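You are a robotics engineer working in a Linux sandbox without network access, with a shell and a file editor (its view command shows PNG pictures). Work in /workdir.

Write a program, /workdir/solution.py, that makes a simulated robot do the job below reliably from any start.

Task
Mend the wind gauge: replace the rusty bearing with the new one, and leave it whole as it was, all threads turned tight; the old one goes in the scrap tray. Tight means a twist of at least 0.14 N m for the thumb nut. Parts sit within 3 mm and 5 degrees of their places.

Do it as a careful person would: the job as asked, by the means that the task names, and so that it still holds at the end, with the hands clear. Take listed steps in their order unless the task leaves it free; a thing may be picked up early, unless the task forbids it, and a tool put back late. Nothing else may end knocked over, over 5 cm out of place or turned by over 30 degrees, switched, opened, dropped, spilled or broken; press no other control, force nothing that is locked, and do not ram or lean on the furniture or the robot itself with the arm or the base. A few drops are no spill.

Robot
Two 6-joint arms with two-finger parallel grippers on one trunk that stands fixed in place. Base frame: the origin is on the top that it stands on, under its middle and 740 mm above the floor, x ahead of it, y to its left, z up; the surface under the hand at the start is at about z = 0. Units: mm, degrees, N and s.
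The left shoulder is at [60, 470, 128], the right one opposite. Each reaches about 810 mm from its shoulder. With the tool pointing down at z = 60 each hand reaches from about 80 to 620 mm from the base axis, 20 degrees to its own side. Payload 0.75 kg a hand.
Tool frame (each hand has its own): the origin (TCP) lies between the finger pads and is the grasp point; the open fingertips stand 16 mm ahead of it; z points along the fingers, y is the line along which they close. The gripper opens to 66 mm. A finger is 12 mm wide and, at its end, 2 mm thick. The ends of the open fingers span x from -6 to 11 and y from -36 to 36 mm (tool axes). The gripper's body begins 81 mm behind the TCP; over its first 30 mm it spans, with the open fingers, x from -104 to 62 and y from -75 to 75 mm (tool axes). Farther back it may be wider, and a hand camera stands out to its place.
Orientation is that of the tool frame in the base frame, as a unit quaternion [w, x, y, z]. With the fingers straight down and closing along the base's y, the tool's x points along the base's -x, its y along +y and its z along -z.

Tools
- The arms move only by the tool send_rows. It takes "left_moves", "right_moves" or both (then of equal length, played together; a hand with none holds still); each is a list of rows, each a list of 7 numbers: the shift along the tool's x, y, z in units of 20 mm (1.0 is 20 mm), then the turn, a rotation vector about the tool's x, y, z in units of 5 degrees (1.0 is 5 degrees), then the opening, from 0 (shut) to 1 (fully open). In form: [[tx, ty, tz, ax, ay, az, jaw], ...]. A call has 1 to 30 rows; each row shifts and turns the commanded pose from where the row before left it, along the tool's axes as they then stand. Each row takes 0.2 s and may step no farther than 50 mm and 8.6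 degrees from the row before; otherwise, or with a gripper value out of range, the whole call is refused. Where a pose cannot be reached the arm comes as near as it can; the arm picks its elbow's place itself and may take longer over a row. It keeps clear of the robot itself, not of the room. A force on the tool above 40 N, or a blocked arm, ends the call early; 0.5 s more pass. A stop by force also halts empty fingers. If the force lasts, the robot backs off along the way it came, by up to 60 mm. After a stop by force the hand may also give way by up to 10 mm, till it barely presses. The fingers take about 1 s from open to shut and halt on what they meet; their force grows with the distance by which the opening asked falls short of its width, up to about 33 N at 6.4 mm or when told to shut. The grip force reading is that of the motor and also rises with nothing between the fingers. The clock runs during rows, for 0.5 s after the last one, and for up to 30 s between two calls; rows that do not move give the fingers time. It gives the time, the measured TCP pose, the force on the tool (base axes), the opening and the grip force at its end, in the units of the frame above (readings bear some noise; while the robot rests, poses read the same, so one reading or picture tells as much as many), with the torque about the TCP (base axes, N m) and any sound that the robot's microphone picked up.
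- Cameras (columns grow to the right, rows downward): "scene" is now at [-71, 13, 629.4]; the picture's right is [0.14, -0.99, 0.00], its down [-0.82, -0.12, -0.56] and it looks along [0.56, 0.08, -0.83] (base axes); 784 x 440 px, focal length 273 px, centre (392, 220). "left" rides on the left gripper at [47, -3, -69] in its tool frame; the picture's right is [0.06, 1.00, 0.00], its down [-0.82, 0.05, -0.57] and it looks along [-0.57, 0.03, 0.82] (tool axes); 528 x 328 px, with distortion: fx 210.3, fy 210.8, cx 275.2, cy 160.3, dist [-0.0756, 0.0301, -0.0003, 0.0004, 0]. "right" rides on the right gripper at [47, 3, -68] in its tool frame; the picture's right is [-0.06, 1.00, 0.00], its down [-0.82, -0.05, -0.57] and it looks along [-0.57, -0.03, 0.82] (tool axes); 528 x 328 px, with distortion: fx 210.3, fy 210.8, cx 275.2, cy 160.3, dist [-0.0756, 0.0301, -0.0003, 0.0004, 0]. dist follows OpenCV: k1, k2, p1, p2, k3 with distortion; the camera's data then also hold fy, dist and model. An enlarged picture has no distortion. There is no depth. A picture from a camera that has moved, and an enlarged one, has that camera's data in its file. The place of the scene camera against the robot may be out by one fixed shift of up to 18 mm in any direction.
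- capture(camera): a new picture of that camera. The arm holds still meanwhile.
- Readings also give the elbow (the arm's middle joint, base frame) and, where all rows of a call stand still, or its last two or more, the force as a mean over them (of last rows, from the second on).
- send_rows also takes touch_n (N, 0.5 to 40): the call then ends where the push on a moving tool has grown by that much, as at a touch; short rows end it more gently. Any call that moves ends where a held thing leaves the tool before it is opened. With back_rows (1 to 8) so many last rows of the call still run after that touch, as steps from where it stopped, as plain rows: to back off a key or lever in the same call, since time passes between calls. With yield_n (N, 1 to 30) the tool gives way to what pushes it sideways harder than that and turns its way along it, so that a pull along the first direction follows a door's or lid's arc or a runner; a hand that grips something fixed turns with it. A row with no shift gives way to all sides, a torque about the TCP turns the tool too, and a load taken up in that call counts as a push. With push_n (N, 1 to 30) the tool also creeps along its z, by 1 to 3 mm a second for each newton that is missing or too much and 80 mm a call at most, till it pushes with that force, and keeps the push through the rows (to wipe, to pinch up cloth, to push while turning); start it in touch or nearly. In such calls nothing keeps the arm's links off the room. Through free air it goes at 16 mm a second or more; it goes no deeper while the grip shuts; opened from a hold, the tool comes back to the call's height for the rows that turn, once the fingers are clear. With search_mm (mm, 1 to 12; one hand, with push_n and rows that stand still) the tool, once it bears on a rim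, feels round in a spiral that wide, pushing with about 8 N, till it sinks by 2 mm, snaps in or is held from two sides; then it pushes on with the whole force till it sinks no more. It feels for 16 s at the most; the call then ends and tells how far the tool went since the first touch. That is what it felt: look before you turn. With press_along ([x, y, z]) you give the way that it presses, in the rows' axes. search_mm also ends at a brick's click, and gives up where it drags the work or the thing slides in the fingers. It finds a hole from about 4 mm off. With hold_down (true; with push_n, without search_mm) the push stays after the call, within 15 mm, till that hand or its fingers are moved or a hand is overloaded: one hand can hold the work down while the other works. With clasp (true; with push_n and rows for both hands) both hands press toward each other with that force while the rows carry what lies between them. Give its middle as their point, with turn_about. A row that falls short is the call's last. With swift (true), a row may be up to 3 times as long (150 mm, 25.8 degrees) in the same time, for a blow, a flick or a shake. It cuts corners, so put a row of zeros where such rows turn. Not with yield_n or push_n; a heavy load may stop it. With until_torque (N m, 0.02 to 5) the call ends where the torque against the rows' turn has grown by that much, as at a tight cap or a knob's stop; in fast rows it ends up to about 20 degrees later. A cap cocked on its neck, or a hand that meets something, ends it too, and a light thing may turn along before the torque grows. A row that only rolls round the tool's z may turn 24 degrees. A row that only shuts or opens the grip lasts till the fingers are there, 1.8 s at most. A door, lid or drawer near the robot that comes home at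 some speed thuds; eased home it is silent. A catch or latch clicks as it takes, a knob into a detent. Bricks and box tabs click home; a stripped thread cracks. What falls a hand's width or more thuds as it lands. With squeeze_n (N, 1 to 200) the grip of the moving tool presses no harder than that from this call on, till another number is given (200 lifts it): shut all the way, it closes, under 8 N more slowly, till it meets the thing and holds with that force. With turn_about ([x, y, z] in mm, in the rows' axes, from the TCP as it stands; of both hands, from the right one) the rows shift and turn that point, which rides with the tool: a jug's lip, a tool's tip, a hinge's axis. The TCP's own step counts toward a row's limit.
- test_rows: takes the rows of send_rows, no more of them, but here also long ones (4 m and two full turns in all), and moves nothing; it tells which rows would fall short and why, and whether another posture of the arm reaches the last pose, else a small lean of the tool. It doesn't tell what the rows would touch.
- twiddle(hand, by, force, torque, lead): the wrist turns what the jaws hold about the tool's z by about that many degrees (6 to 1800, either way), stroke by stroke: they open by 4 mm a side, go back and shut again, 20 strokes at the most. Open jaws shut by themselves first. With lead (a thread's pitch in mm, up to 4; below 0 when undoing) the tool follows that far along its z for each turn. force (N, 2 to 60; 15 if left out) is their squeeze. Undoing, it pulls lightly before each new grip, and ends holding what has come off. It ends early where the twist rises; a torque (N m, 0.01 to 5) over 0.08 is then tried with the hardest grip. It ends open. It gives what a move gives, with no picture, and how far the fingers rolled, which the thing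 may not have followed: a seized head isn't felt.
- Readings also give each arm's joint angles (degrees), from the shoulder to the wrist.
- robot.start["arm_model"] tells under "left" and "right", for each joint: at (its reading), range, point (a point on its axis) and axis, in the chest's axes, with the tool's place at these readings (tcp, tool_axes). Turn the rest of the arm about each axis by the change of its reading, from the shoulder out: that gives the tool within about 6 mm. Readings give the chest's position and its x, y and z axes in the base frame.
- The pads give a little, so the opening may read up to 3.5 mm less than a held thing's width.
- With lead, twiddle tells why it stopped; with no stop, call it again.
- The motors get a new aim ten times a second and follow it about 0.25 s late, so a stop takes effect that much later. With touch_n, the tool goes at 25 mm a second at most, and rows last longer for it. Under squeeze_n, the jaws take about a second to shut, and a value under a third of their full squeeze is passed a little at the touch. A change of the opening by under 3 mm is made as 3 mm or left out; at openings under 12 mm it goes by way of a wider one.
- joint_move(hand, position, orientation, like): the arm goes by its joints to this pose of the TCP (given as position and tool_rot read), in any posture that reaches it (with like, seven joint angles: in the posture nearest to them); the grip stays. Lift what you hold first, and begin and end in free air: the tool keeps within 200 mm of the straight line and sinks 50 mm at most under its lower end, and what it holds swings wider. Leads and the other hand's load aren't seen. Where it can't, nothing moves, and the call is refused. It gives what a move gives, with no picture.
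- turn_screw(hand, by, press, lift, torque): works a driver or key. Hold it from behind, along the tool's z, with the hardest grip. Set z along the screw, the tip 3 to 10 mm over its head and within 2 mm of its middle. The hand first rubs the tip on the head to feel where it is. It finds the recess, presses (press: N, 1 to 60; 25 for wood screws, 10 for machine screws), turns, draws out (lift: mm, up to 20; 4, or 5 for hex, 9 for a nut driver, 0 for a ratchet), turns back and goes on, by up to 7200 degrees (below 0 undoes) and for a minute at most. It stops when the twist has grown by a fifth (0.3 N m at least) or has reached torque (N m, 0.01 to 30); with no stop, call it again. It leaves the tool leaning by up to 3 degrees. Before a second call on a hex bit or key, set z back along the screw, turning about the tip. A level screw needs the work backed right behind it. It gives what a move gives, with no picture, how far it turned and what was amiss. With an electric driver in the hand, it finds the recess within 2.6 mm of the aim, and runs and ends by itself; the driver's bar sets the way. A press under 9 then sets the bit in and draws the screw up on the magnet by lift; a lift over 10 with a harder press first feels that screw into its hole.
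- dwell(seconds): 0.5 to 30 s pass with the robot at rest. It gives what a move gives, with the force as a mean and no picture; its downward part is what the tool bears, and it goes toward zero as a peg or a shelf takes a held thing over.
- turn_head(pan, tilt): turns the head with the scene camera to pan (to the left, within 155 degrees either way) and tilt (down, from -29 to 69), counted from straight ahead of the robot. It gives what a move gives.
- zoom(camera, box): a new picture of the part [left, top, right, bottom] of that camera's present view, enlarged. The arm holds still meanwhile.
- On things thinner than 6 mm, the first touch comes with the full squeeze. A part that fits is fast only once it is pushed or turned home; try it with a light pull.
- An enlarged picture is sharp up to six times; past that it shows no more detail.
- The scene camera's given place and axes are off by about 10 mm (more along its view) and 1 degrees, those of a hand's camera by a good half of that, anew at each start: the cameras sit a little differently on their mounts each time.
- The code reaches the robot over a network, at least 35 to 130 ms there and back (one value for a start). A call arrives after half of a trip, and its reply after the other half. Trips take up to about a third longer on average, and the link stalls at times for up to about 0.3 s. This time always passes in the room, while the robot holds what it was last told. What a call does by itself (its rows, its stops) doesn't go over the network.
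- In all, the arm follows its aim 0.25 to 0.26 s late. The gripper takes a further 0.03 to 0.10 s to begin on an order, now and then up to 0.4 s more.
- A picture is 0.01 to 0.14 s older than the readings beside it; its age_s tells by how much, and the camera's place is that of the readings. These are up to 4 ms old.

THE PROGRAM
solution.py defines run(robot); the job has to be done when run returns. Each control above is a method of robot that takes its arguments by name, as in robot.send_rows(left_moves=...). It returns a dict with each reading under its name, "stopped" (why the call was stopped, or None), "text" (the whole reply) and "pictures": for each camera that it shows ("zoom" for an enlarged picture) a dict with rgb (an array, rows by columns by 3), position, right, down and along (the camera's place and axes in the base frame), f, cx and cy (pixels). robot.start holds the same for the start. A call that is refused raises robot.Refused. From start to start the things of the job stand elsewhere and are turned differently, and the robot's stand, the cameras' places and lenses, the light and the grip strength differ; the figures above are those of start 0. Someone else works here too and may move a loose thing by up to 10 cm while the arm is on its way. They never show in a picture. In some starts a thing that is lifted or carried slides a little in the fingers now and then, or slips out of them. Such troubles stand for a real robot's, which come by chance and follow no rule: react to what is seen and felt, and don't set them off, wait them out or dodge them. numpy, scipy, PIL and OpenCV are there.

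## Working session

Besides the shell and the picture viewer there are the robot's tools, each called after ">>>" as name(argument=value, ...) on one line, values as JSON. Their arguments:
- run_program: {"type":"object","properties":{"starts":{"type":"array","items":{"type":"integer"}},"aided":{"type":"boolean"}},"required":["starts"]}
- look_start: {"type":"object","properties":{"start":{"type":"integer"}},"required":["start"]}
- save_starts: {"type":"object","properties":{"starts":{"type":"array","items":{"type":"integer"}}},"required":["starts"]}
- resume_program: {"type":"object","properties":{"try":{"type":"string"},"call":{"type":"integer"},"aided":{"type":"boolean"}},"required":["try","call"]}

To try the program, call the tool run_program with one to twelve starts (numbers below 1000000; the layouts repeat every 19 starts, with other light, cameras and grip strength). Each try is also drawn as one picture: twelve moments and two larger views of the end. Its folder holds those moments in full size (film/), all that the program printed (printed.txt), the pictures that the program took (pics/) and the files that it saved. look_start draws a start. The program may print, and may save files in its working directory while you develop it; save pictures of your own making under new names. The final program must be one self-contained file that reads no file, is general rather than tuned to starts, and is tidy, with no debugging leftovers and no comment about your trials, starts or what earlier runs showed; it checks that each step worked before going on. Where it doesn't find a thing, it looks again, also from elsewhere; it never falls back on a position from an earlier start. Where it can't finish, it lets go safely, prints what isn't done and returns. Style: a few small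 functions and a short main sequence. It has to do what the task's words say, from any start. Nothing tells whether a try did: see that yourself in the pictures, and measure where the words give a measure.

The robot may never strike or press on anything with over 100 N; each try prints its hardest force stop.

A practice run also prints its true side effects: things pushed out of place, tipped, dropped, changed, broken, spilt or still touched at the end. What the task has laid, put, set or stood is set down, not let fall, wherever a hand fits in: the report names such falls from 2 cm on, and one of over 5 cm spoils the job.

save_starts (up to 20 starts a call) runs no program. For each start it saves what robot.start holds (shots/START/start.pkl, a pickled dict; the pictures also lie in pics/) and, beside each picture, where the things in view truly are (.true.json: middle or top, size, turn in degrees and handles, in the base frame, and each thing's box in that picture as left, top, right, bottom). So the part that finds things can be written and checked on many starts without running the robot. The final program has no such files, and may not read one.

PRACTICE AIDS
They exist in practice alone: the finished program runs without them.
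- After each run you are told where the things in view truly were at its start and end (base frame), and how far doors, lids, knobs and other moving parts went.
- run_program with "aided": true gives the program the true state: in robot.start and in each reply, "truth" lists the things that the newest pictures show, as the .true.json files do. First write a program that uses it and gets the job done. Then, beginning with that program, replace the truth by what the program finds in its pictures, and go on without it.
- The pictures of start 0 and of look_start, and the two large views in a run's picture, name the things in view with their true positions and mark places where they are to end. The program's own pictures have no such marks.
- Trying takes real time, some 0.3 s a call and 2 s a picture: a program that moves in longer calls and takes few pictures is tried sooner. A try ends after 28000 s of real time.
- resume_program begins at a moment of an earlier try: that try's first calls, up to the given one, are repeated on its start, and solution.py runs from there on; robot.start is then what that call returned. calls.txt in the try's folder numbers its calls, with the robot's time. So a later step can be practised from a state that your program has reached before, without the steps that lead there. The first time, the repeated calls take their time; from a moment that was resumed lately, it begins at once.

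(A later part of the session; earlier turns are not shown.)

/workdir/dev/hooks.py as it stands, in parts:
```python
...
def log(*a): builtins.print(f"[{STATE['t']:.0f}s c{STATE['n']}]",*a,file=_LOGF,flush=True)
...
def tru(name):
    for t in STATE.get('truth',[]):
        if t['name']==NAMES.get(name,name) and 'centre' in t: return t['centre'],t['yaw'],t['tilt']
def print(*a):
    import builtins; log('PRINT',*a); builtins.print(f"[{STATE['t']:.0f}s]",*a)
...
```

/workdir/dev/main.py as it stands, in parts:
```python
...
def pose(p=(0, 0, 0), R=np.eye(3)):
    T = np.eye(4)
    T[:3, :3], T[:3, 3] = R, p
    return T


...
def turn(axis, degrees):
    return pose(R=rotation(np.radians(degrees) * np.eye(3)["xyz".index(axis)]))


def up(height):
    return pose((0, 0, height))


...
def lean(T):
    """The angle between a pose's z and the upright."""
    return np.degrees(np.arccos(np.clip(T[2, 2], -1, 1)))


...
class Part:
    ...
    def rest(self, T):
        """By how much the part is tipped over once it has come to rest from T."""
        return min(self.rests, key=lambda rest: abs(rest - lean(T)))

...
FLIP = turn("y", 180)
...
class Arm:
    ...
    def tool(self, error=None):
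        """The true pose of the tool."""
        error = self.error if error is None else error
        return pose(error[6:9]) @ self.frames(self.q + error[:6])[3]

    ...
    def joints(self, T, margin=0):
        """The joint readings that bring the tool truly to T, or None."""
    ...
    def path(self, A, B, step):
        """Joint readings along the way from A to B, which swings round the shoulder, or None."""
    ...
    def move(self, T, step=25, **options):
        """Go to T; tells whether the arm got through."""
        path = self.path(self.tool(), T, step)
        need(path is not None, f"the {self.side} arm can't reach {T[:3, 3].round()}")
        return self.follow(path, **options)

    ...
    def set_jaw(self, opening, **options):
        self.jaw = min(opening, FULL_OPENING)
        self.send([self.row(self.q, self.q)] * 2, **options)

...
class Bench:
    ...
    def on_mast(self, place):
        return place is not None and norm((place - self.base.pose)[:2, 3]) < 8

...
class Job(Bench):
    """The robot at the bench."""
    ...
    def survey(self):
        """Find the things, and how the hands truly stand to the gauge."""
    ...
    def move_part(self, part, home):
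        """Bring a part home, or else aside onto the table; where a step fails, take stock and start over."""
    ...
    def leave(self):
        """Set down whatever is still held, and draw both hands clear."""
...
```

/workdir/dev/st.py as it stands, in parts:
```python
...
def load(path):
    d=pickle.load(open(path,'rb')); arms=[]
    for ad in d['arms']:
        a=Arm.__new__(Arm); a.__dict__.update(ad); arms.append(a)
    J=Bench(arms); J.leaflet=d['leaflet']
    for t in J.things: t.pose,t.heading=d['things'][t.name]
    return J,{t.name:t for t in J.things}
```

```bash
cd /workdir; ls runs/030_start4025/pics | tail -8; ls runs/030_start5006/pics | wc -l; cat runs/030_start5006/printed.txt; grep -vE "send_rows" runs/030_start5006/calls.txt | awk '{printf "%s:%s:%s ", $1,$2,substr($4,1,4)}' | cut -c1-5000; cat dev/mont.py
```

```text
689_zoom.json
689_zoom.png
696_zoom.json
696_zoom.png
794_zoom.json
794_zoom.png
795_zoom.json
795_zoom.png
320
Starting over: the gauge isn't seen.
Starting over: the gauge isn't seen.
The wind gauge is mended.
1:1.1:turn 2:1.2:capt 7:12.2:zoom 8:12.5:zoom 9:14.2:zoom 10:14.3:zoom 11:14.7:zoom 12:17.6:zoom 13:17.9:zoom 15:24.9:zoom 16:25.2:zoom 18:30.9:zoom 21:38.3:zoom 23:45.0:zoom 26:53.7:zoom 27:54.6:zoom 29:60.6:zoom 30:60.8:zoom 32:67.0:zoom 34:73.5:zoom 36:78.4:zoom 37:80.3:zoom 38:81.2:zoom 41:89.1:zoom 42:89.3:zoom 43:98.7:test 44:98.8:test 46:104.8:zoom 47:106.9:zoom 112:217.1:zoom 113:217.9:test 116:226.9:zoom 121:232.6:zoom 122:234.6:test 123:234.7:test 127:240.6:zoom 128:242.1:zoom 132:247.2:zoom 133:247.5:test 136:252.2:zoom 141:257.6:zoom 142:259.9:test 143:259.9:test 147:265.4:zoom 148:267.0:zoom 153:274.2:zoom 154:276.8:test 157:283.1:zoom 162:290.7:zoom 163:293.6:test 164:293.6:test 168:300.9:zoom 169:302.1:zoom 174:309.1:zoom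 175:309.5:test 178:314.3:zoom 183:319.8:zoom 184:321.9:test 185:321.9:test 189:327.6:zoom 190:328.6:zoom 195:335.5:zoom 196:335.8:test 199:340.9:zoom 204:346.4:zoom 205:348.2:test 206:348.2:test 210:355.0:zoom 211:355.7:zoom 219:366.3:zoom 220:366.9:test 223:371.4:zoom 228:376.9:zoom 229:377.9:test 230:377.9:test 234:384.1:zoom 235:384.6:zoom 243:395.4:zoom 244:396.4:test 247:402.4:zoom 248:403.4:zoom 249:404.3:test 251:405.5:zoom 256:410.9:zoom 260:422.2:test 261:422.2:test 264:429.8:zoom 266:432.0:zoom 273:442.4:zoom 274:442.9:test 276:447.0:zoom 277:447.4:zoom 284:453.5:zoom 291:459.8:zoom 302:475.7:zoom 303:476.2:zoom 307:487.0:test 308:487.1:test 311:494.2:zoom 313:496.3:zoom 320:506.9:zoom 321:507.4:test 323:509.8:zoom 324:510.4:zoom 328:514.5:zoom 329:517.2:test 330:517.3:test 333:521.9:zoom 339:528.5:zoom 343:539.0:zoom 344:541.1:zoom 345:542.1:zoom 346:543.1:zoom 347:544.4:zoom 348:545.7:zoom 349:546.8:zoom 350:548.0:zoom 351:549.4:test 352:549.5:test 355:556.6:zoom 358:559.7:zoom 367:572.2:zoom 368:572.8:test 370:575.1:zoom 371:575.7:zoom 375:579.9:zoom 376:582.5:test 377:582.6:test 380:587.4:zoom 387:594.8:zoom 391:604.9:zoom 392:605.2:zoom 393:608.2:zoom 394:609.3:zoom 395:610.2:zoom 396:611.6:zoom 397:613.1:zoom 398:614.4:zoom 399:615.4:zoom 400:616.8:test 401:616.9:test 404:624.2:zoom 406:626.3:zoom 414:637.9:zoom 415:639.3:test 417:641.5:zoom 418:642.0:zoom 422:645.8:zoom 425:648.6:zoom 436:663.4:zoom 437:664.1:zoom 438:664.9:test 439:665.0:test 443:671.5:zoom 445:673.3:zoom 449:680.5:zoom 450:680.8:test 453:684.7:zoom 454:685.0:zoom 457:687.9:zoom 464:694.6:zoom 477:710.5:zoom 478:711.3:zoom 479:711.9:test 480:712.0:test 484:717.9:zoom 486:719.8:zoom 490:727.3:zoom 491:727.8:test 493:730.2:zoom 494:730.6:zoom 498:735.5:zoom 505:743.2:zoom 518:758.7:zoom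 519:759.7:zoom 520:760.4:test 521:760.5:test 525:767.8:zoom 528:771.3:zoom 532:779.4:zoom 533:781.9:test 536:786.9:zoom 537:789.4:zoom 541:793.7:zoom 543:797.5:zoom 551:809.9:zoom 552:812.9:zoom 553:814.1:test 554:814.2:test 558:819.9:zoom 560:821.7:zoom 564:829.5:zoom 565:829.8:test 567:832.2:zoom 568:832.5:zoom 571:836.0:zoom 573:838.4:zoom 582:848.5:zoom 583:850.2:zoom 584:850.7:test 585:850.8:test 589:857.2:zoom 591:859.0:zoom 595:866.5:zoom 596:867.4:test 598:874.0:zoom 599:874.8:zoom 606:882.1:zoom 613:889.4:zoom 710:1061.2:zoom 711:1063.3:zoom 
import sys,glob
from PIL import Image, ImageDraw
# usage: mont.py cols scale files...
cols=int(sys.argv[1]); sc=float(sys.argv[2]); fs=sys.argv[3:]
ims=[Image.open(f).convert('RGB') for f in fs]
ims=[i.resize((int(i.width*sc),int(i.height*sc)),Image.LANCZOS) for i in ims]
w=max(i.width for i in ims); h=max(i.height for i in ims)
W=Image.new('RGB',(w*cols,h*((len(ims)+cols-1)//cols)))
for j,(i,f) in enumerate(zip(ims,fs)):
    ImageDraw.Draw(i).text((3,3),f.split('/')[-1],fill=(0,255,0)); W.paste(i,((j%cols)*w,(j//cols)*h))
W.save('/workdir/pics/m.png')
```

```bash
cd /workdir && ls runs/030_start5006/pics/*.png | xargs -n1 basename | tr '\n' ' ' | cut -c1-2600; echo; ls runs/030_start4025/pics/*.png | xargs -n1 basename | tail -40 | tr '\n' ' '
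```

```text
000_left.png 000_right.png 000_scene.png 002_scene.png 008_zoom.png 009_zoom.png 010_zoom.png 011_zoom.png 012_zoom.png 014_zoom.png 015_zoom.png 018_zoom.png 019_zoom.png 022_zoom.png 026_zoom.png 029_zoom.png 033_zoom.png 034_zoom.png 037_zoom.png 038_zoom.png 041_zoom.png 044_zoom.png 046_zoom.png 048_zoom.png 049_zoom.png 053_zoom.png 054_zoom.png 060_zoom.png 061_zoom.png 137_zoom.png 142_zoom.png 148_zoom.png 154_zoom.png 155_zoom.png 160_zoom.png 164_zoom.png 170_zoom.png 176_zoom.png 177_zoom.png 183_zoom.png 187_zoom.png 193_zoom.png 199_zoom.png 200_zoom.png 206_zoom.png 210_zoom.png 216_zoom.png 222_zoom.png 223_zoom.png 229_zoom.png 233_zoom.png 238_zoom.png 245_zoom.png 246_zoom.png 254_zoom.png 258_zoom.png 264_zoom.png 270_zoom.png 271_zoom.png 280_zoom.png 284_zoom.png 285_zoom.png 288_zoom.png 293_zoom.png 302_zoom.png 304_zoom.png 312_zoom.png 315_zoom.png 316_zoom.png 323_zoom.png 330_zoom.png 342_zoom.png 343_zoom.png 352_zoom.png 354_zoom.png 361_zoom.png 364_zoom.png 365_zoom.png 369_zoom.png 375_zoom.png 381_zoom.png 385_zoom.png 386_zoom.png 387_zoom.png 388_zoom.png 389_zoom.png 390_zoom.png 391_zoom.png 392_zoom.png 398_zoom.png 401_zoom.png 410_zoom.png 413_zoom.png 414_zoom.png 419_zoom.png 424_zoom.png 431_zoom.png 435_zoom.png 436_zoom.png 437_zoom.png 439_zoom.png 440_zoom.png 441_zoom.png 442_zoom.png 443_zoom.png 444_zoom.png 449_zoom.png 451_zoom.png 459_zoom.png 463_zoom.png 464_zoom.png 468_zoom.png 471_zoom.png 482_zoom.png 483_zoom.png 489_zoom.png 491_zoom.png 496_zoom.png 500_zoom.png 501_zoom.png 504_zoom.png 511_zoom.png 524_zoom.png 525_zoom.png 532_zoom.png 534_zoom.png 538_zoom.png 541_zoom.png 542_zoom.png 546_zoom.png 553_zoom.png 567_zoom.png 568_zoom.png 574_zoom.png 577_zoom.png 581_zoom.png 585_zoom.png 586_zoom.png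 591_zoom.png 593_zoom.png 601_zoom.png 602_zoom.png 608_zoom.png 610_zoom.png 614_zoom.png 617_zoom.png 618_zoom.png 622_zoom.png 624_zoom.png 633_zoom.png 634_zoom.png 640_zoom.png 642_zoom.png 646_zoom.png 649_zoom.png 650_zoom.png 658_zoom.png 665_zoom.png 765_zoom.png 766_zoom.png 

500_zoom.png 507_zoom.png 522_zoom.png 523_zoom.png 529_zoom.png 531_zoom.png 538_zoom.png 542_zoom.png 543_zoom.png 550_zoom.png 552_zoom.png 565_zoom.png 566_zoom.png 574_zoom.png 577_zoom.png 583_zoom.png 586_zoom.png 587_zoom.png 594_zoom.png 601_zoom.png 612_zoom.png 613_zoom.png 621_zoom.png 623_zoom.png 632_zoom.png 637_zoom.png 638_zoom.png 641_zoom.png 643_zoom.png 660_zoom.png 661_zoom.png 669_zoom.png 671_zoom.png 677_zoom.png 681_zoom.png 682_zoom.png 689_zoom.png 696_zoom.png 794_zoom.png 795_zoom.png 
```

```bash
cd /workdir && A=runs/030_start5006/pics; B=runs/030_start4025/pics; python3 dev/mont.py 3 0.55 $A/365_zoom.png $A/369_zoom.png $A/414_zoom.png $A/419_zoom.png $A/464_zoom.png $A/468_zoom.png $B/612_zoom.png $B/613_zoom.png $B/794_zoom.png && python3 -c "
from PIL import Image; print(Image.open('/workdir/pics/m.png').size)"
```

```text
(870, 540)
```

View /workdir/pics/m.png

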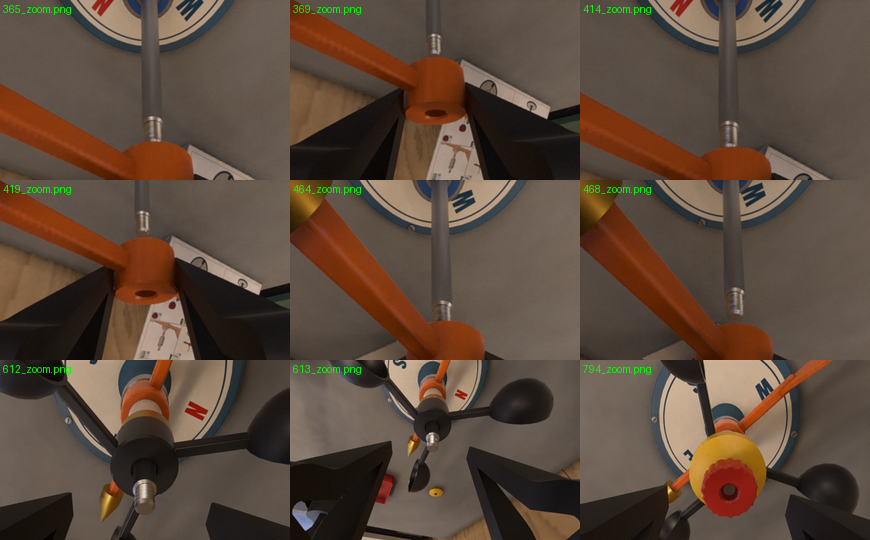

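```bash
cd /workdir && cat dev/build.sh; cat dev/hooks.py; cat dev/p3.py; ls runs/028_start3002 | grep state | tr '\n' ' '; grep -E "plan|done" runs/028_start3002/log.txt | grep -E "nut|hood" | cut -c1-150
```

```text
#!/bin/bash
cd /workdir; cat dev/main.py "$@" dev/hooks.py > solution.py; python3 -m py_compile solution.py && date

# ======== dev hooks ========
import pickle, time, traceback
np.set_printoptions(precision=2, suppress=True, linewidth=200)
TRACE=[]; FITS=[]; STATE={'n':0,'tag':'','t':0}
_LOGF=open('log.txt','w')
import builtins
def log(*a): builtins.print(f"[{STATE['t']:.0f}s c{STATE['n']}]",*a,file=_LOGF,flush=True)
def tw(A,B):
    x=twist_between(A,B); return np.r_[x[:3],np.degrees(x[3:])]
class Spy:
    def __init__(s,r): s._r=r; s.start=r.start; s.Refused=r.Refused
    def __getattr__(s,m):
        def f(**k):
            STATE['n']+=1
            r=getattr(s._r,m)(**k); STATE['t']=r.get('time_s',STATE['t']); STATE['last']=r
            if r.get('pictures') and r.get('truth'): STATE['truth']=r['truth']
            TRACE.append((STATE['n'],m,k,{a:b for a,b in r.items() if a!='pictures'}))
            ex=[l for l in r['text'].split('\n') if not l.startswith(('left_','right_','time_s','chest','head','left joints','right joints'))]
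            if m not in('zoom','capture','test_rows') and (ex or r['stopped']): log('  !',m,r['stopped'],ex)
            return r
        return f
_fit=Fit.__init__
def _fit2(s,view,shapes,T,S):
    _fit(s,view,shapes,T,S)
    k=len(FITS); name='+'.join(dict.fromkeys(str(x.colour) for x in shapes))[:30]
    im=view.rgb[:,:,::-1].copy()
    for TT,col,sp in ((T,(255,0,255),12),(s.pose,(0,255,0),6)):
        P,_=view.edges(shapes,TT,sp)
        for u in view.project(P): cv2.circle(im,tuple(int(v) for v in np.rint(u*8)),6,col,-1,cv2.LINE_AA,3)
    cv2.putText(im,f'{k} q{s.quality:.2f} c{s.colour:.2f}',(3,im.shape[0]-6),0,0.5,(255,255,0))
    cv2.imwrite(f'fit{k:03d}.jpg',im,[1,85])
    FITS.append(dict(k=k,call=STATE['n'],name=name,f=view.f,centre=view.centre,camera=view.camera,tool=view.tool,gap=view.gap,T=T,S=S,pose=s.pose,q=s.quality,c=s.colour,png=cv2.imencode('.png',view.rgb)[1],arms={a.side:(a.q.copy(),a.error.copy(),a.mount()) for a in ARMS},
        blockers=[TT for sh,TT in view.blockers]))
    log(f'  fit{k} {name} q={s.quality:.2f} c={s.colour:.2f} d={tw(T,s.pose)} |z|={norm(getattr(s,"z",0)):.1f}')
Fit.__init__=_fit2
ARMS=[]
_ai=Arm.__init__
def _ai2(s,*a): _ai(s,*a); ARMS.append(s)
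Arm.__init__=_ai2
_mv=Arm.move
def _mv2(s,T,*a,**k):
    r=_mv(s,T,*a,**k); l=STATE['last']
    log(f'  move {s.side[0]} {s.coordinates(T).round(1)} miss {s.tool()[:3,3]-T[:3,3]} {norm(tw(s.tool(),T)[3:]):.1f}deg F {np.array(l.get(s.side+"_contact_force"))} o{s.opening}', '' if r else 'STOPPED')
    return r
Arm.move=_mv2
_rl=Arm.roll
def _rl2(s,*a,**k):
    r=_rl(s,*a,**k); l=STATE['last']; log(f"  roll {s.q[5]:.1f} z {s.tool()[2,3]:.1f} o{s.opening} F {l[s.side+'_contact_force']} Tz {s.torque@s.tool()[:3,2]:.2f}", '' if r else 'STOPPED'); return r
Arm.roll=_rl2
def _logged(cls,name):
    f=getattr(cls,name)
    def g(s,*a,**k):
        log('>',name,*[getattr(x,'name',getattr(x,'side','')) for x in a]); return f(s,*a,**k)
    setattr(cls,name,g)
for _n in ('calibrate','reach_for','grasp','lift','lower','let_go','set_down','set_in_tray','thread_on','aim_at_mast','slide_on','unscrew','start_nut','run_nut_down','tighten_nut','locate','recover','free_hand','hover'):
    if hasattr(Job,_n): _logged(Job,_n)
NAMES={'vane':'wind vane','spacer':'long spacer','bush':'brass bush','rotor':'cup rotor','hood':'rain hood','nut':'thumb nut','tray':'scrap tray'}
def tru(name):
    for t in STATE.get('truth',[]):
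        if t['name']==NAMES.get(name,name) and 'centre' in t: return t['centre'],t['yaw'],t['tilt']
def print(*a):
    import builtins; log('PRINT',*a); builtins.print(f"[{STATE['t']:.0f}s]",*a)
def save_state(J):
    d=dict(i=STATE.get('i',0),things={t.name:(t.pose,t.heading) for t in J.things},leaflet=J.leaflet,head={k:v for k,v in J.head.__dict__.items() if k!='robot'},
        arms=[{k:(v.name if k=='held' and v else v) for k,v in a.__dict__.items() if k!='robot'} for a in J.arms])
    pickle.dump(d,open(f'state{STATE["n"]:03d}.pkl','wb'))
RESUME=globals().get('RESUME')
if RESUME:
    def _init(J,robot):
        d=pickle.load(open(RESUME,'rb')); arms=[]
        for ad in d['arms']:
            a=Arm.__new__(Arm); a.__dict__.update(ad); a.robot=robot; arms.append(a); ARMS.append(a)
        Bench.__init__(J,arms); J.leaflet=d['leaflet']; J.head=Head.__new__(Head); J.head.__dict__.update(d['head']); J.head.robot=robot
        for t in J.things: t.pose,t.heading=d['things'][t.name]
        STATE['n']=int(RESUME[-7:-4]); STATE['first']=d['i']
    Job.__init__=_init; Job.survey=lambda J:None
_mp=Job.move_part
def _mp2(J,part,home):
    STATE['i']=STATE.get('i',-1)+1
    if STATE['i']<STATE.get('first',0): return
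    save_state(J); log('====',part.name,'home' if home else 'aside'); _mp(J,part,home)
    log('done',part.name,part.pose[:3,3],round(heading(part.pose[:2,0]),1),'truth',tru(part.name))
Job.move_part=_mp2
_pl=Job.plan
def _pl2(J,part,goal):
    t=time.process_time(); a,g,p=_pl(J,part,goal); log('plan',a.side,f'tilt {180-lean(g):.0f}',part.pose[:3,3],'->',p[:3,3],f'shunned {len(a.shunned)} rest {part.rest(part.pose)}->{part.rest(p)} cpu {time.process_time()-t:.1f}'); return a,g,p
Job.plan=_pl2
_sh=Job.sight_held
def _sh2(J,arm):
    r=_sh(J,arm); log('hold',r,tw(inv(arm.grip),arm.hold),'o',arm.opening,'truth',tru(arm.held.name)); return r
Job.sight_held=_sh2
_run=run
def run(robot):
    t0=time.time()
    try: _run(Spy(robot))
    except Exception: log(traceback.format_exc()); print(traceback.format_exc()[-600:])
    finally:
        pickle.dump(dict(trace=TRACE,fits=FITS,start={k:v for k,v in robot.start.items()}),open('trace.pkl','wb')); log('real',time.time()-t0,'cpu',time.process_time())

_full=run
def run(robot):
    if abs(robot.start['left_joint angles'][0]-48.7)>0.3: return _full(robot)
    J=Job(robot); J.survey(); P={p.name:p for p in J.parts}
    for p in J.parts[:5:-1]: J.move_part(p,False)
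    for name,rests in (('nut',[90,180]),('hood',[90,180]),('nut',[52.5])):
        p=P[name]
        for rest in rests:
            for k in range(3):
                legs=J.legs(p,p.pose,J.free_spots(p,rest))
                if legs: break
                _,arm,grip,place=next(l for l in J.legs(p,p.pose,J.free_spots(p,p.rest(p.pose)))[::37] if J.legs(p,l[3],J.free_spots(p,rest)[::7]))
                J.take(arm,p,grip); J.put(arm,place)
            _,arm,grip,place=legs[0]
            try: J.take(arm,p,grip); J.put(arm,place)
            except Trouble as t: print('tip trouble',t)
            J.recover(p); print('tipped',name,rest,'seen',p.rest(p.pose),'truth',tru(name))
        J.move_part(p,False); print('righted',name,p.rest(p.pose),'truth',tru(name))
    J.leave()
state042.pkl state125.pkl state146.pkl state169.pkl state192.pkl state231.pkl state275.pkl state306.pkl state349.pkl state384.pkl state419.pkl state455.pkl state492.pkl state522.pkl [235s c125] done nut [228.77  -0.98   0.25] -20.0 truth ([229.0, -4.0, 9.0], -13.0, 0)
[264s c146] done hood [171.14  60.27  -0.31] -100.0 truth ([172.0, 58.0, 8.0], 166.0, 0)
[804s c522] done hood [276.9  163.49 165.75] 20.0 truth ([276.0, 160.0, 174.0], -74.0, 0)
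[1000s c635] done nut [276.48 164.15 183.72] 0.0 truth ([276.0, 160.0, 192.0], 149.0, 0)
```

```bash
cd /workdir && cat > dev/p4.py <<'EOF'

# stress probe: the test itself lets the hood / nut fall, to exercise the recovery
def run(robot):
    rng=np.random.default_rng(int(abs(sum(robot.start['left_position']))*10))
    J=Job(robot); P={p.name:p for p in J.parts}
    drops={'nut':[], 'hood':[]}
    lift0=Job.lift
    def lift(J,arm):
        p=arm.held
        if drops.get(p.name) and not J.on_mast(arm.source) and not p.rest(arm.source):
            h,t=drops[p.name].pop(0); T=up(h)@arm.tool()
            for axis,sg in (('y',1),('y',-1),('x',1),('x',-1)):
                U=T@turn(axis,sg*t)
                if arm.path(T,U,25) is not None and arm.joints(U,3) is not None and lean(U@FLIP)<55: break
            else: U=T
            arm.move(T,12,free=False); arm.move(U,12,free=False); arm.set_jaw(arm.gap); arm.move(up(30)@T); arm.set_jaw(0)
            log('DROP',p.name,h,t); STATE['drop']=p.name
        return lift0(J,arm)
    Job.lift=lift
    rec0=Job.recover
    def rec(J,part,f):
        rec0(J,part,f); log('FOUND',part.name,part.pose[:3,3],'rest',part.rest(part.pose),'truth',tru(part.name))
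    Job.recover=rec
    try:
        J.survey()
        J.move_part(P['nut'],False); J.move_part(P['hood'],False)
        drops['hood']=[(55,int(rng.choice([17,30,45])))]
        drops['nut']=[(55,int(rng.choice([0,17]))),(int(rng.choice([25,55])),int(rng.choice([30,45])))]
        J.move_part(P['hood'],True); J.move_part(P['nut'],True)
        print('probe ok')
    except Trouble as t: print('probe gave up',t)
    finally: J.leave()
EOF
dev/build.sh dev/p4.py
```

```text
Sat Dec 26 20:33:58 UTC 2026
```

>>> run_program(starts=[6001,6003,6005,6008,6010,6013], aided=true)

```text
start 6001: the program ran to its end; ended at 1624 s after 771 calls; force stops 0; side effects: none; picture: runs/031_start6001/film.png
truly, at the start (base frame, mm): new bearing middle [129.0, 256.0, 7.0], turned -90.0 degrees; wind vane middle [226.0, 16.0, 97.0], turned -90.0 degrees; long spacer middle [226.0, 10.0, 114.0], turned -90.0 degrees; brass bush middle [226.0, 10.0, 136.0], turned -90.0 degrees; cup rotor middle [224.0, -5.0, 162.0], turned -90.0 degrees; rain hood middle [226.0, 10.0, 174.0], turned -90.0 degrees; thumb nut middle [226.0, 10.0, 192.0], turned -90.0 degrees; rusty bearing middle [226.0, 10.0, 67.0], turned -90.0 degrees; scrap tray top [176.0, -320.0, 4.0], turned -90.0 degrees; leaflet middle [440.0, 367.0, 133.0], turned -94.0 degrees; scrap tray middle [176.0, -320.0, 15.0], turned -90.0 degrees
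truly, at the end (base frame, mm): new bearing middle [129.0, 256.0, 7.0], turned -90.0 degrees; wind vane middle [226.0, 16.0, 97.0], turned -90.0 degrees; long spacer middle [226.0, 10.0, 114.0], turned -90.0 degrees; brass bush middle [226.0, 10.0, 136.0], turned -90.0 degrees; cup rotor middle [224.0, -5.0, 162.0], turned -90.0 degrees; rain hood middle [226.0, 10.0, 174.0], turned -117.0 degrees; thumb nut middle [226.0, 10.0, 192.0], turned 142.0 degrees; rusty bearing middle [226.0, 10.0, 67.0], turned -90.0 degrees; scrap tray top [176.0, -320.0, 4.0], turned -90.0 degrees; leaflet middle [440.0, 367.0, 133.0], turned -94.0 degrees; scrap tray middle [176.0, -320.0, 15.0], turned -90.0 degrees
[335s] Starting over: the hood slipped out.
[367s] Starting over: the hood isn't where it was.
[466s] Starting over: the nut slipped out.
[518s] Starting over: the nut slipped out.
[1104s] Starting over: the nut isn't seen in the fingers.
[1310s] Starting over: the nut doesn't take the thread.
[1612s] probe ok

start 6003: the program ran to its end; ended at 1482 s after 662 calls; force stops 0; side effects: none; picture: runs/031_start6003/film.png
truly, at the start (base frame, mm): new bearing middle [147.0, 166.0, 7.0], turned 104.0 degrees; wind vane middle [276.0, 116.0, 97.0], turned -90.0 degrees; long spacer middle [276.0, 110.0, 114.0], turned -90.0 degrees; brass bush middle [276.0, 110.0, 136.0], turned -90.0 degrees; cup rotor middle [274.0, 95.0, 162.0], turned -90.0 degrees; rain hood middle [276.0, 110.0, 174.0], turned -90.0 degrees; thumb nut middle [276.0, 110.0, 192.0], turned -90.0 degrees; rusty bearing middle [276.0, 110.0, 67.0], turned -90.0 degrees; scrap tray top [226.0, -220.0, 4.0], turned -90.0 degrees; leaflet middle [498.0, 442.0, 133.0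], turned -82.0 degrees; scrap tray middle [226.0, -220.0, 15.0], turned -90.0 degrees
truly, at the end (base frame, mm): new bearing middle [147.0, 166.0, 7.0], turned 104.0 degrees; wind vane middle [276.0, 116.0, 97.0], turned -90.0 degrees; long spacer middle [276.0, 110.0, 114.0], turned -90.0 degrees; brass bush middle [276.0, 110.0, 136.0], turned -90.0 degrees; cup rotor middle [274.0, 95.0, 162.0], turned -90.0 degrees; rain hood middle [276.0, 110.0, 174.0], turned -115.0 degrees; thumb nut middle [276.0, 110.0, 192.0], turned -13.0 degrees; rusty bearing middle [276.0, 110.0, 67.0], turned -90.0 degrees; scrap tray top [226.0, -220.0, 4.0], turned -90.0 degrees; leaflet middle [498.0, 442.0, 133.0], turned -82.0 degrees; scrap tray middle [226.0, -220.0, 15.0], turned -90.0 degrees
[274s] Starting over: the hood slipped out.
[374s] Starting over: the nut slipped out.
[1007s] Starting over: the nut slipped out.
[1073s] Starting over: the nut isn't where it was.
[1471s] probe ok

start 6005: the program ran to its end; ended at 2916 s after 989 calls; force stops 2, the hardest at 42 N; side effects: none; picture: runs/031_start6005/film.png
truly, at the start (base frame, mm): new bearing middle [261.0, 274.0, 7.0], turned -24.0 degrees; wind vane middle [226.0, 66.0, 97.0], turned -90.0 degrees; long spacer middle [226.0, 60.0, 114.0], turned -90.0 degrees; brass bush middle [226.0, 60.0, 136.0], turned -90.0 degrees; cup rotor middle [224.0, 45.0, 162.0], turned -90.0 degrees; rain hood middle [226.0, 60.0, 174.0], turned -90.0 degrees; thumb nut middle [226.0, 60.0, 192.0], turned -90.0 degrees; rusty bearing middle [226.0, 60.0, 67.0], turned -90.0 degrees; scrap tray top [176.0, -270.0, 4.0], turned -90.0 degrees; scrap tray middle [176.0, -270.0, 15.0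], turned -90.0 degrees; leaflet middle [465.0, 438.0, 133.0], turned -95.0 degrees
truly, at the end (base frame, mm): new bearing middle [261.0, 274.0, 7.0], turned -24.0 degrees; wind vane middle [226.0, 66.0, 97.0], turned -90.0 degrees; long spacer middle [226.0, 60.0, 114.0], turned -87.0 degrees; brass bush middle [226.0, 60.0, 136.0], turned -85.0 degrees; cup rotor middle [225.0, 44.0, 162.0], turned -83.0 degrees; rain hood middle [226.0, 60.0, 174.0], turned -115.0 degrees; thumb nut middle [39.0, 250.0, 13.0], turned -131.0 degrees; rusty bearing middle [226.0, 60.0, 67.0], turned -90.0 degrees; scrap tray top [170.0, -272.0, 4.0], turned -89.0 degrees; leaflet middle [465.0, 438.0, 133.0], turned -95.0 degrees; scrap tray middle [170.0, -272.0, 15.0], turned -89.0 degrees
[273s] Starting over: the hood isn't where it was.
[318s] Starting over: the hood slipped out.
[349s] Starting over: the right hand has come down on something.
[393s] Starting over: the right arm was stopped.
[463s] Starting over: the right arm was stopped.
[708s] Starting over: the nut slipped out.
[966s] Starting over: the nut isn't where it was.
[1086s] Starting over: the nut isn't where it was.
[1171s] Starting over: the nut isn't where it was.
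[1363s] Starting over: the nut isn't where it was.
[1634s] Starting over: the nut isn't where it was.
[1753s] Starting over: the nut isn't where it was.
[2015s] Starting over: the nut isn't where it was.
[2067s] Starting over: the nut isn't where it was.
[2318s] Starting over: there is no way to move the nut.
[2431s] Starting over: the nut isn't where it was.
[2907s] Starting over: the nut slipped out.
[2907s] probe gave up the nut can't be moved to its place

start 6008: the program ran to its end; ended at 912 s after 486 calls; force stops 0; side effects: none; picture: runs/031_start6008/film.png
truly, at the start (base frame, mm): new bearing middle [185.0, 314.0, 7.0], turned -170.0 degrees; wind vane middle [276.0, 116.0, 97.0], turned -90.0 degrees; long spacer middle [276.0, 110.0, 114.0], turned -90.0 degrees; brass bush middle [276.0, 110.0, 136.0], turned -90.0 degrees; cup rotor middle [274.0, 95.0, 162.0], turned -90.0 degrees; rain hood middle [276.0, 110.0, 174.0], turned -90.0 degrees; thumb nut middle [276.0, 110.0, 192.0], turned -90.0 degrees; rusty bearing middle [276.0, 110.0, 67.0], turned -90.0 degrees; scrap tray top [226.0, -220.0, 4.0], turned -90.0 degrees; scrap tray middle [226.0, -220.0, 15.0], turned -90.0 degrees; leaflet middle [478.0, 513.0, 133.0], turned -87.0 degrees
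truly, at the end (base frame, mm): new bearing middle [185.0, 314.0, 7.0], turned -170.0 degrees; wind vane middle [276.0, 116.0, 97.0], turned -90.0 degrees; long spacer middle [276.0, 110.0, 114.0], turned -89.0 degrees; brass bush middle [276.0, 110.0, 136.0], turned -89.0 degrees; cup rotor middle [276.0, 94.0, 162.0], turned -84.0 degrees; rain hood middle [276.0, 110.0, 174.0], turned -115.0 degrees; thumb nut middle [276.0, 110.0, 192.0], turned 98.0 degrees; rusty bearing middle [276.0, 110.0, 67.0], turned -90.0 degrees; scrap tray top [226.0, -220.0, 4.0], turned -90.0 degrees; leaflet middle [478.0, 513.0, 133.0], turned -87.0 degrees; scrap tray middle [226.0, -220.0, 15.0], turned -90.0 degrees
[281s] Starting over: the hood slipped out.
[360s] Starting over: the nut slipped out.
[406s] Starting over: the nut slipped out.
[494s] Starting over: the nut isn't seen in the fingers.
[902s] probe ok

start 6010: the program ran to its end; ended at 662 s after 374 calls; force stops 0; side effects: none; picture: runs/031_start6010/film.png
truly, at the start (base frame, mm): new bearing middle [394.0, 121.0, 7.0], turned 10.0 degrees; wind vane middle [226.0, 166.0, 97.0], turned -90.0 degrees; long spacer middle [226.0, 160.0, 114.0], turned -90.0 degrees; brass bush middle [226.0, 160.0, 136.0], turned -90.0 degrees; cup rotor middle [224.0, 145.0, 162.0], turned -90.0 degrees; rain hood middle [226.0, 160.0, 174.0], turned -90.0 degrees; thumb nut middle [226.0, 160.0, 192.0], turned -90.0 degrees; rusty bearing middle [226.0, 160.0, 67.0], turned -90.0 degrees; scrap tray top [176.0, -170.0, 4.0], turned -90.0 degrees; leaflet middle [505.0, 444.0, 133.0], turned -86.0 degrees
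truly, at the end (base frame, mm): new bearing middle [394.0, 121.0, 7.0], turned 10.0 degrees; wind vane middle [223.0, 166.0, 97.0], turned -70.0 degrees; long spacer middle [226.0, 160.0, 114.0], turned -70.0 degrees; brass bush middle [226.0, 160.0, 136.0], turned -70.0 degrees; cup rotor middle [229.0, 145.0, 162.0], turned -70.0 degrees; rain hood middle [226.0, 160.0, 174.0], turned -64.0 degrees; thumb nut middle [226.0, 160.0, 192.0], turned -176.0 degrees; rusty bearing middle [226.0, 160.0, 67.0], turned -89.0 degrees; scrap tray top [176.0, -170.0, 4.0], turned -90.0 degrees; leaflet middle [505.0, 444.0, 133.0], turned -86.0 degrees
[272s] Starting over: the hood slipped out.
[369s] Starting over: the nut slipped out.
[423s] Starting over: the nut slipped out.
[650s] probe ok

start 6013: the program ran to its end; ended at 1689 s after 790 calls; force stops 0; side effects: none; picture: runs/031_start6013/film.png
truly, at the start (base frame, mm): new bearing middle [142.0, 289.0, 7.0], turned 145.0 degrees; wind vane middle [326.0, -34.0, 97.0], turned -90.0 degrees; long spacer middle [326.0, -40.0, 114.0], turned -90.0 degrees; brass bush middle [326.0, -40.0, 136.0], turned -90.0 degrees; cup rotor middle [324.0, -55.0, 162.0], turned -90.0 degrees; rain hood middle [326.0, -40.0, 174.0], turned -90.0 degrees; thumb nut middle [326.0, -40.0, 192.0], turned -90.0 degrees; rusty bearing middle [326.0, -40.0, 67.0], turned -90.0 degrees; scrap tray top [276.0, -370.0, 4.0], turned -90.0 degrees; leaflet middle [510.0, 403.0, 133.0], turned -81.0 degrees; scrap tray middle [276.0, -370.0, 15.0], turned -90.0 degrees
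truly, at the end (base frame, mm): new bearing middle [142.0, 289.0, 7.0], turned 145.0 degrees; wind vane middle [326.0, -34.0, 97.0], turned -90.0 degrees; long spacer middle [326.0, -40.0, 114.0], turned -89.0 degrees; brass bush middle [326.0, -40.0, 136.0], turned -85.0 degrees; cup rotor middle [340.0, -44.0, 162.0], turned -6.0 degrees; rain hood middle [326.0, -40.0, 174.0], turned -18.0 degrees; thumb nut middle [326.0, -40.0, 192.0], turned 23.0 degrees; rusty bearing middle [326.0, -40.0, 67.0], turned -90.0 degrees; scrap tray top [276.0, -370.0, 4.0], turned -90.0 degrees; scrap tray middle [276.0, -370.0, 15.0], turned -90.0 degrees; leaflet middle [510.0, 403.0, 133.0], turned -81.0 degrees
[292s] Starting over: the hood slipped out.
[473s] Starting over: the hood isn't where it was.
[532s] Starting over: the hood isn't seen in the fingers.
[724s] Starting over: the nut isn't where it was.
[804s] Starting over: the nut slipped out.
[950s] Starting over: the nut isn't where it was put.
[1330s] Starting over: the nut slipped out.
[1676s] probe ok
```

```bash
cd /workdir && cp dev/main.py solution.py; for s in 6010 6013 6008; do echo "== $s"; grep -E "DROP|FOUND|PRINT|plan|done|STOPPED" runs/031_start$s/log.txt | grep -v roll | cut -c1-150; done
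```

```text
== 6010
[81s c43] plan left tilt 0 [230.32 160.8  184.  ] -> [230.   0.   0.] shunned 0 rest 0->0 cpu 0.4
[224s c120] done nut [231.52   1.14   1.09] 20.0 truth ([229.0, 1.0, 9.0], 6.0, 0)
[224s c122] plan left tilt 20 [230.32 160.8  166.  ] -> [380.   0.   0.] shunned 0 rest 0->0 cpu 0.8
[253s c144] done hood [381.    -0.47  -2.17] -30.0 truth ([378.0, -1.0, 8.0], -123.0, 0)
[253s c146] plan left tilt 20 [381.    -0.47  -2.17] -> [230.32 160.8  166.  ] shunned 0 rest 0->0 cpu 0.1
[269s c158] DROP hood 55 17
[272s c159] PRINT Starting over: the hood slipped out.
[284s c167] FOUND hood [356.77  -9.11   0.83] rest 0 truth ([356.0, -6.0, 8.0], -34.0, 0)
[284s c169] plan left tilt 20 [356.77  -9.11   0.83] -> [230.32 160.8  166.  ] shunned 2 rest 0->0 cpu 0.1
[343s c208] done hood [230.31 160.86 165.5 ] -50.0 truth ([226.0, 160.0, 174.0], -84.0, 0)
[343s c210] plan left tilt 0 [231.52   1.14   1.09] -> [230.32 160.8  184.  ] shunned 2 rest 0->0 cpu 0.1
[366s c223] DROP nut 55 17
[369s c224] PRINT Starting over: the nut slipped out.
[382s c232] FOUND nut [221.72   7.93   0.33] rest 0 truth ([221.0, 8.0, 9.0], 19.0, 0)
[382s c234] plan left tilt 0 [221.72   7.93   0.33] -> [230.32 160.8  184.  ] shunned 4 rest 0->0 cpu 0.1
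[420s c250] DROP nut 25 45
[423s c251] PRINT Starting over: the nut slipped out.
[437s c260] FOUND nut [205.21 -12.49   0.57] rest 0 truth ([205.0, -12.0, 9.0], 26.0, 0)
[437s c262] plan left tilt 0 [205.21 -12.49   0.57] -> [230.32 160.8  184.  ] shunned 6 rest 0->0 cpu 0.1
[650s c372] done nut [229.71 160.82 183.88] 0.0 truth ([226.0, 160.0, 192.0], -176.0, 0)
[650s c372] PRINT probe ok
== 6013
[90s c49] plan right tilt 0 [321.11 -37.31 184.  ] -> [ 170. -120.    0.] shunned 0 rest 0->0 cpu 0.7
[241s c136] done nut [ 172.21 -118.49    0.27] 10.0 truth ([178.0, -124.0, 9.0], 3.0, 0)
[241s c138] plan right tilt 10 [321.11 -37.31 166.  ] -> [ 320. -210.    0.] shunned 0 rest 0->0 cpu 1.4
[271s c161] done hood [ 319.45 -208.69   -0.66] -50.0 truth ([326.0, -211.0, 8.0], -140.0, 0)
[271s c163] plan right tilt 10 [ 319.45 -208.69   -0.66] -> [321.11 -37.31 166.  ] shunned 0 rest 0->0 cpu 0.1
[289s c176] DROP hood 55 45
[292s c177] PRINT Starting over: the hood slipped out.
[300s c189] FOUND hood [ 261.69 -239.03   18.  ] rest 180 truth ([272.0, -242.0, 8.0], -37.0, 180)
[300s c191] plan right tilt 140 [ 261.69 -239.03   18.  ] -> [ 386.28 -185.27   22.  ] shunned 2 rest 180->90 cpu 1.0
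[364s c223] FOUND hood [ 380.09 -187.35   21.81] rest 90 truth ([383.0, -184.0, 20.0], 50.0, 90)
[364s c225] plan right tilt 125 [ 380.09 -187.35   21.81] -> [ 228.58 -201.92   22.  ] shunned 2 rest 90->90 cpu 2.9
[435s c264] FOUND hood [ 226.68 -207.49   22.35] rest 90 truth ([237.0, -209.0, 20.0], -170.0, 90)
[435s c266] plan right tilt 55 [ 226.68 -207.49   22.35] -> [ 231.42 -218.08   22.  ] shunned 2 rest 90->90 cpu 2.7
[473s c269] PRINT Starting over: the hood isn't where it was.
[483s c282] FOUND hood [ 227.22 -207.71   21.77] rest 90 truth ([237.0, -209.0, 20.0], -170.0, 90)
[483s c284] plan right tilt 70 [ 227.22 -207.71   21.77] -> [ 231.42 -218.08   22.  ] shunned 4 rest 90->90 cpu 3.0
[532s c296] PRINT Starting over: the hood isn't seen in the fingers.
[580s c323] FOUND hood [ 230.   -196.36   19.23] rest 90 truth ([237.0, -208.0, 20.0], -170.0, 90)
[580s c325] plan right tilt 45 [ 230.   -196.36   19.23] -> [ 350. -210.    0.] shunned 6 rest 90->0 cpu 1.2
[660s c361] FOUND hood [ 353.49 -206.99   -2.  ] rest 0 truth ([358.0, -212.0, 8.0], -27.0, 0)
[660s c363] plan right tilt 10 [ 353.49 -206.99   -2.  ] -> [321.11 -37.31 166.  ] shunned 6 rest 0->0 cpu 0.1
[714s c401] done hood [320.96 -37.46 165.89] -80.0 truth ([326.0, -40.0, 174.0], -89.0, 0)
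[714s c403] plan right tilt 0 [ 172.21 -118.49    0.27] -> [321.11 -37.31 184.  ] shunned 6 rest 0->0 cpu 0.1
[724s c407] PRINT Starting over: the nut isn't where it was.
[733s c422] FOUND nut [ 115.08 -101.87    0.21] rest 0 truth ([123.0, -107.0, 9.0], 4.0, 0)
[733s c424] plan right tilt 20 [ 115.08 -101.87    0.21] -> [ 350. -210.    0.] shunned 8 rest 0->0 cpu 1.9
[801s c438] DROP nut 55 17
[804s c439] PRINT Starting over: the nut slipped out.
[904s c468] FOUND nut [ 87.04 -28.27  17.71] rest 180 truth ([93.0, -31.0, 9.0], 52.0, 180)
[904s c470] plan left tilt 135 [ 87.04 -28.27  17.71] -> [288.51 231.53  13.6 ] shunned 0 rest 180->90 cpu 2.0
[950s c490] PRINT Starting over: the nut isn't where it was put.
[1119s c537] FOUND nut [291.4  228.4   13.07] rest 90 truth ([295.0, 239.0, 13.0], 170.0, 90)
[1119s c539] plan left tilt 45 [291.4  228.4   13.07] -> [140.  30.   0.] shunned 2 rest 90->0 cpu 1.7
[1288s c596] FOUND nut [142.11  31.12   0.6 ] rest 0 truth ([146.0, 27.0, 9.0], -3.0, 0)
[1288s c598] plan right tilt 20 [142.11  31.12   0.6 ] -> [ 380. -210.    0.] shunned 10 rest 0->0 cpu 2.8
[1326s c614] DROP nut 25 30
[1330s c615] PRINT Starting over: the nut slipped out.
[1429s c647] FOUND nut [137.78  36.78   0.47] rest 0 truth ([142.0, 33.0, 9.0], -3.0, 0)
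[1429s c649] plan right tilt 20 [137.78  36.78   0.47] -> [170. -90.   0.] shunned 12 rest 0->0 cpu 3.9
[1479s c676] plan right tilt 0 [170.23 -89.43   1.54] -> [321.11 -37.31 184.  ] shunned 12 rest 0->0 cpu 0.1
[1676s c788] done nut [321.8  -37.85 184.12] 0.0 truth ([326.0, -40.0, 192.0], 23.0, 0)
[1676s c788] PRINT probe ok
== 6008
[82s c43] plan left tilt 0 [278.42 109.64 184.  ] -> [170. 210.   0.] shunned 0 rest 0->0 cpu 0.5
[236s c131] done nut [170.87 210.14   0.34] -60.0 truth ([168.0, 212.0, 9.0], -56.0, 0)
[236s c133] plan left tilt 10 [278.42 109.64 166.  ] -> [290. 360.   0.] shunned 0 rest 0->0 cpu 0.9
[262s c151] done hood [290.93 358.82   0.41] 60.0 truth ([286.0, 358.0, 8.0], -30.0, 0)
[262s c153] plan left tilt 10 [290.93 358.82   0.41] -> [278.42 109.64 166.  ] shunned 0 rest 0->0 cpu 0.1
[278s c165] DROP hood 55 17
[281s c166] PRINT Starting over: the hood slipped out.
[289s c174] FOUND hood [278.8  358.92   0.73] rest 0 truth ([274.0, 359.0, 8.0], -31.0, 0)
[289s c176] plan left tilt 10 [278.8  358.92   0.73] -> [278.42 109.64 166.  ] shunned 2 rest 0->0 cpu 0.2
[336s c206] done hood [278.26 109.83 165.46] -90.0 truth ([276.0, 110.0, 174.0], -120.0, 0)
[336s c208] plan left tilt 0 [170.87 210.14   0.34] -> [278.42 109.64 184.  ] shunned 2 rest 0->0 cpu 0.1
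[357s c221] DROP nut 55 0
[360s c222] PRINT Starting over: the nut slipped out.
[370s c230] FOUND nut [171.18 212.91   0.29] rest 0 truth ([169.0, 211.0, 9.0], -44.0, 0)
[370s c232] plan left tilt 0 [171.18 212.91   0.29] -> [278.42 109.64 184.  ] shunned 4 rest 0->0 cpu 0.1
[402s c244] DROP nut 25 45
[406s c245] PRINT Starting over: the nut slipped out.
[470s c263] FOUND nut [155.53 207.23   6.96] rest 52.5 truth ([159.0, 206.0, 12.0], -68.0, 52)
[470s c265] plan left tilt 30 [155.53 207.23   6.96] -> [140. 180.   0.] shunned 6 rest 52.5->0 cpu 1.1
[494s c276] PRINT Starting over: the nut isn't seen in the fingers.
[580s c312] FOUND nut [132.23 215.4    7.44] rest 52.5 truth ([134.0, 211.0, 12.0], 76.0, 52)
[580s c314] plan left tilt 40 [132.23 215.4    7.44] -> [140. 210.   0.] shunned 8 rest 52.5->0 cpu 1.1
[669s c354] FOUND nut [138.84 209.73   0.35] rest 0 truth ([136.0, 209.0, 9.0], -37.0, 0)
[669s c356] plan left tilt 20 [138.84 209.73   0.35] -> [170. 210.   0.] shunned 8 rest 0->0 cpu 1.3
[700s c376] plan left tilt 0 [171.27 206.32   2.14] -> [278.42 109.64 184.  ] shunned 8 rest 0->0 cpu 0.1
[902s c484] done nut [277.92 110.12 184.15] -0.0 truth ([276.0, 110.0, 192.0], 98.0, 0)
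[902s c484] PRINT probe ok
```

```bash
cd /workdir && cat > dev/yaws.py <<'EOF'
import pickle,sys
# print changes of the true yaw of rotor / vane along a hooked aided run
for d in sys.argv[1:]:
    tr=pickle.load(open(d+'/trace.pkl','rb'))['trace']; last={}; out=[]
    for n,m,k,r in tr:
        for t in r.get('truth') or []:
            if t['name'] in('cup rotor','wind vane') and 'centre' in t and t['centre'][2]>90:
                y=t['yaw']; p=last.get(t['name'])
                if p and abs(p[1]-y)>=2: out.append(f"{t['name'][-5:]} c{p[0]}->c{n} {p[1]}->{y}")
                last[t['name']]=(n,y)
    print(d[-9:],'; '.join(out))
EOF
python3 dev/yaws.py runs/031_start60*
```

```text
start6001 
start6003 
start6005 rotor c980->c981 -90.0->-85.0; rotor c982->c983 -85.0->-83.0
start6008 rotor c267->c268 -90.0->-86.0; rotor c274->c275 -86.0->-84.0
start6010  vane c246->c247 -90.0->-71.0; rotor c246->c247 -90.0->-71.0
start6013 rotor c172->c173 -90.0->-82.0; rotor c558->c559 -81.0->-70.0; rotor c610->c611 -70.0->-7.0
```

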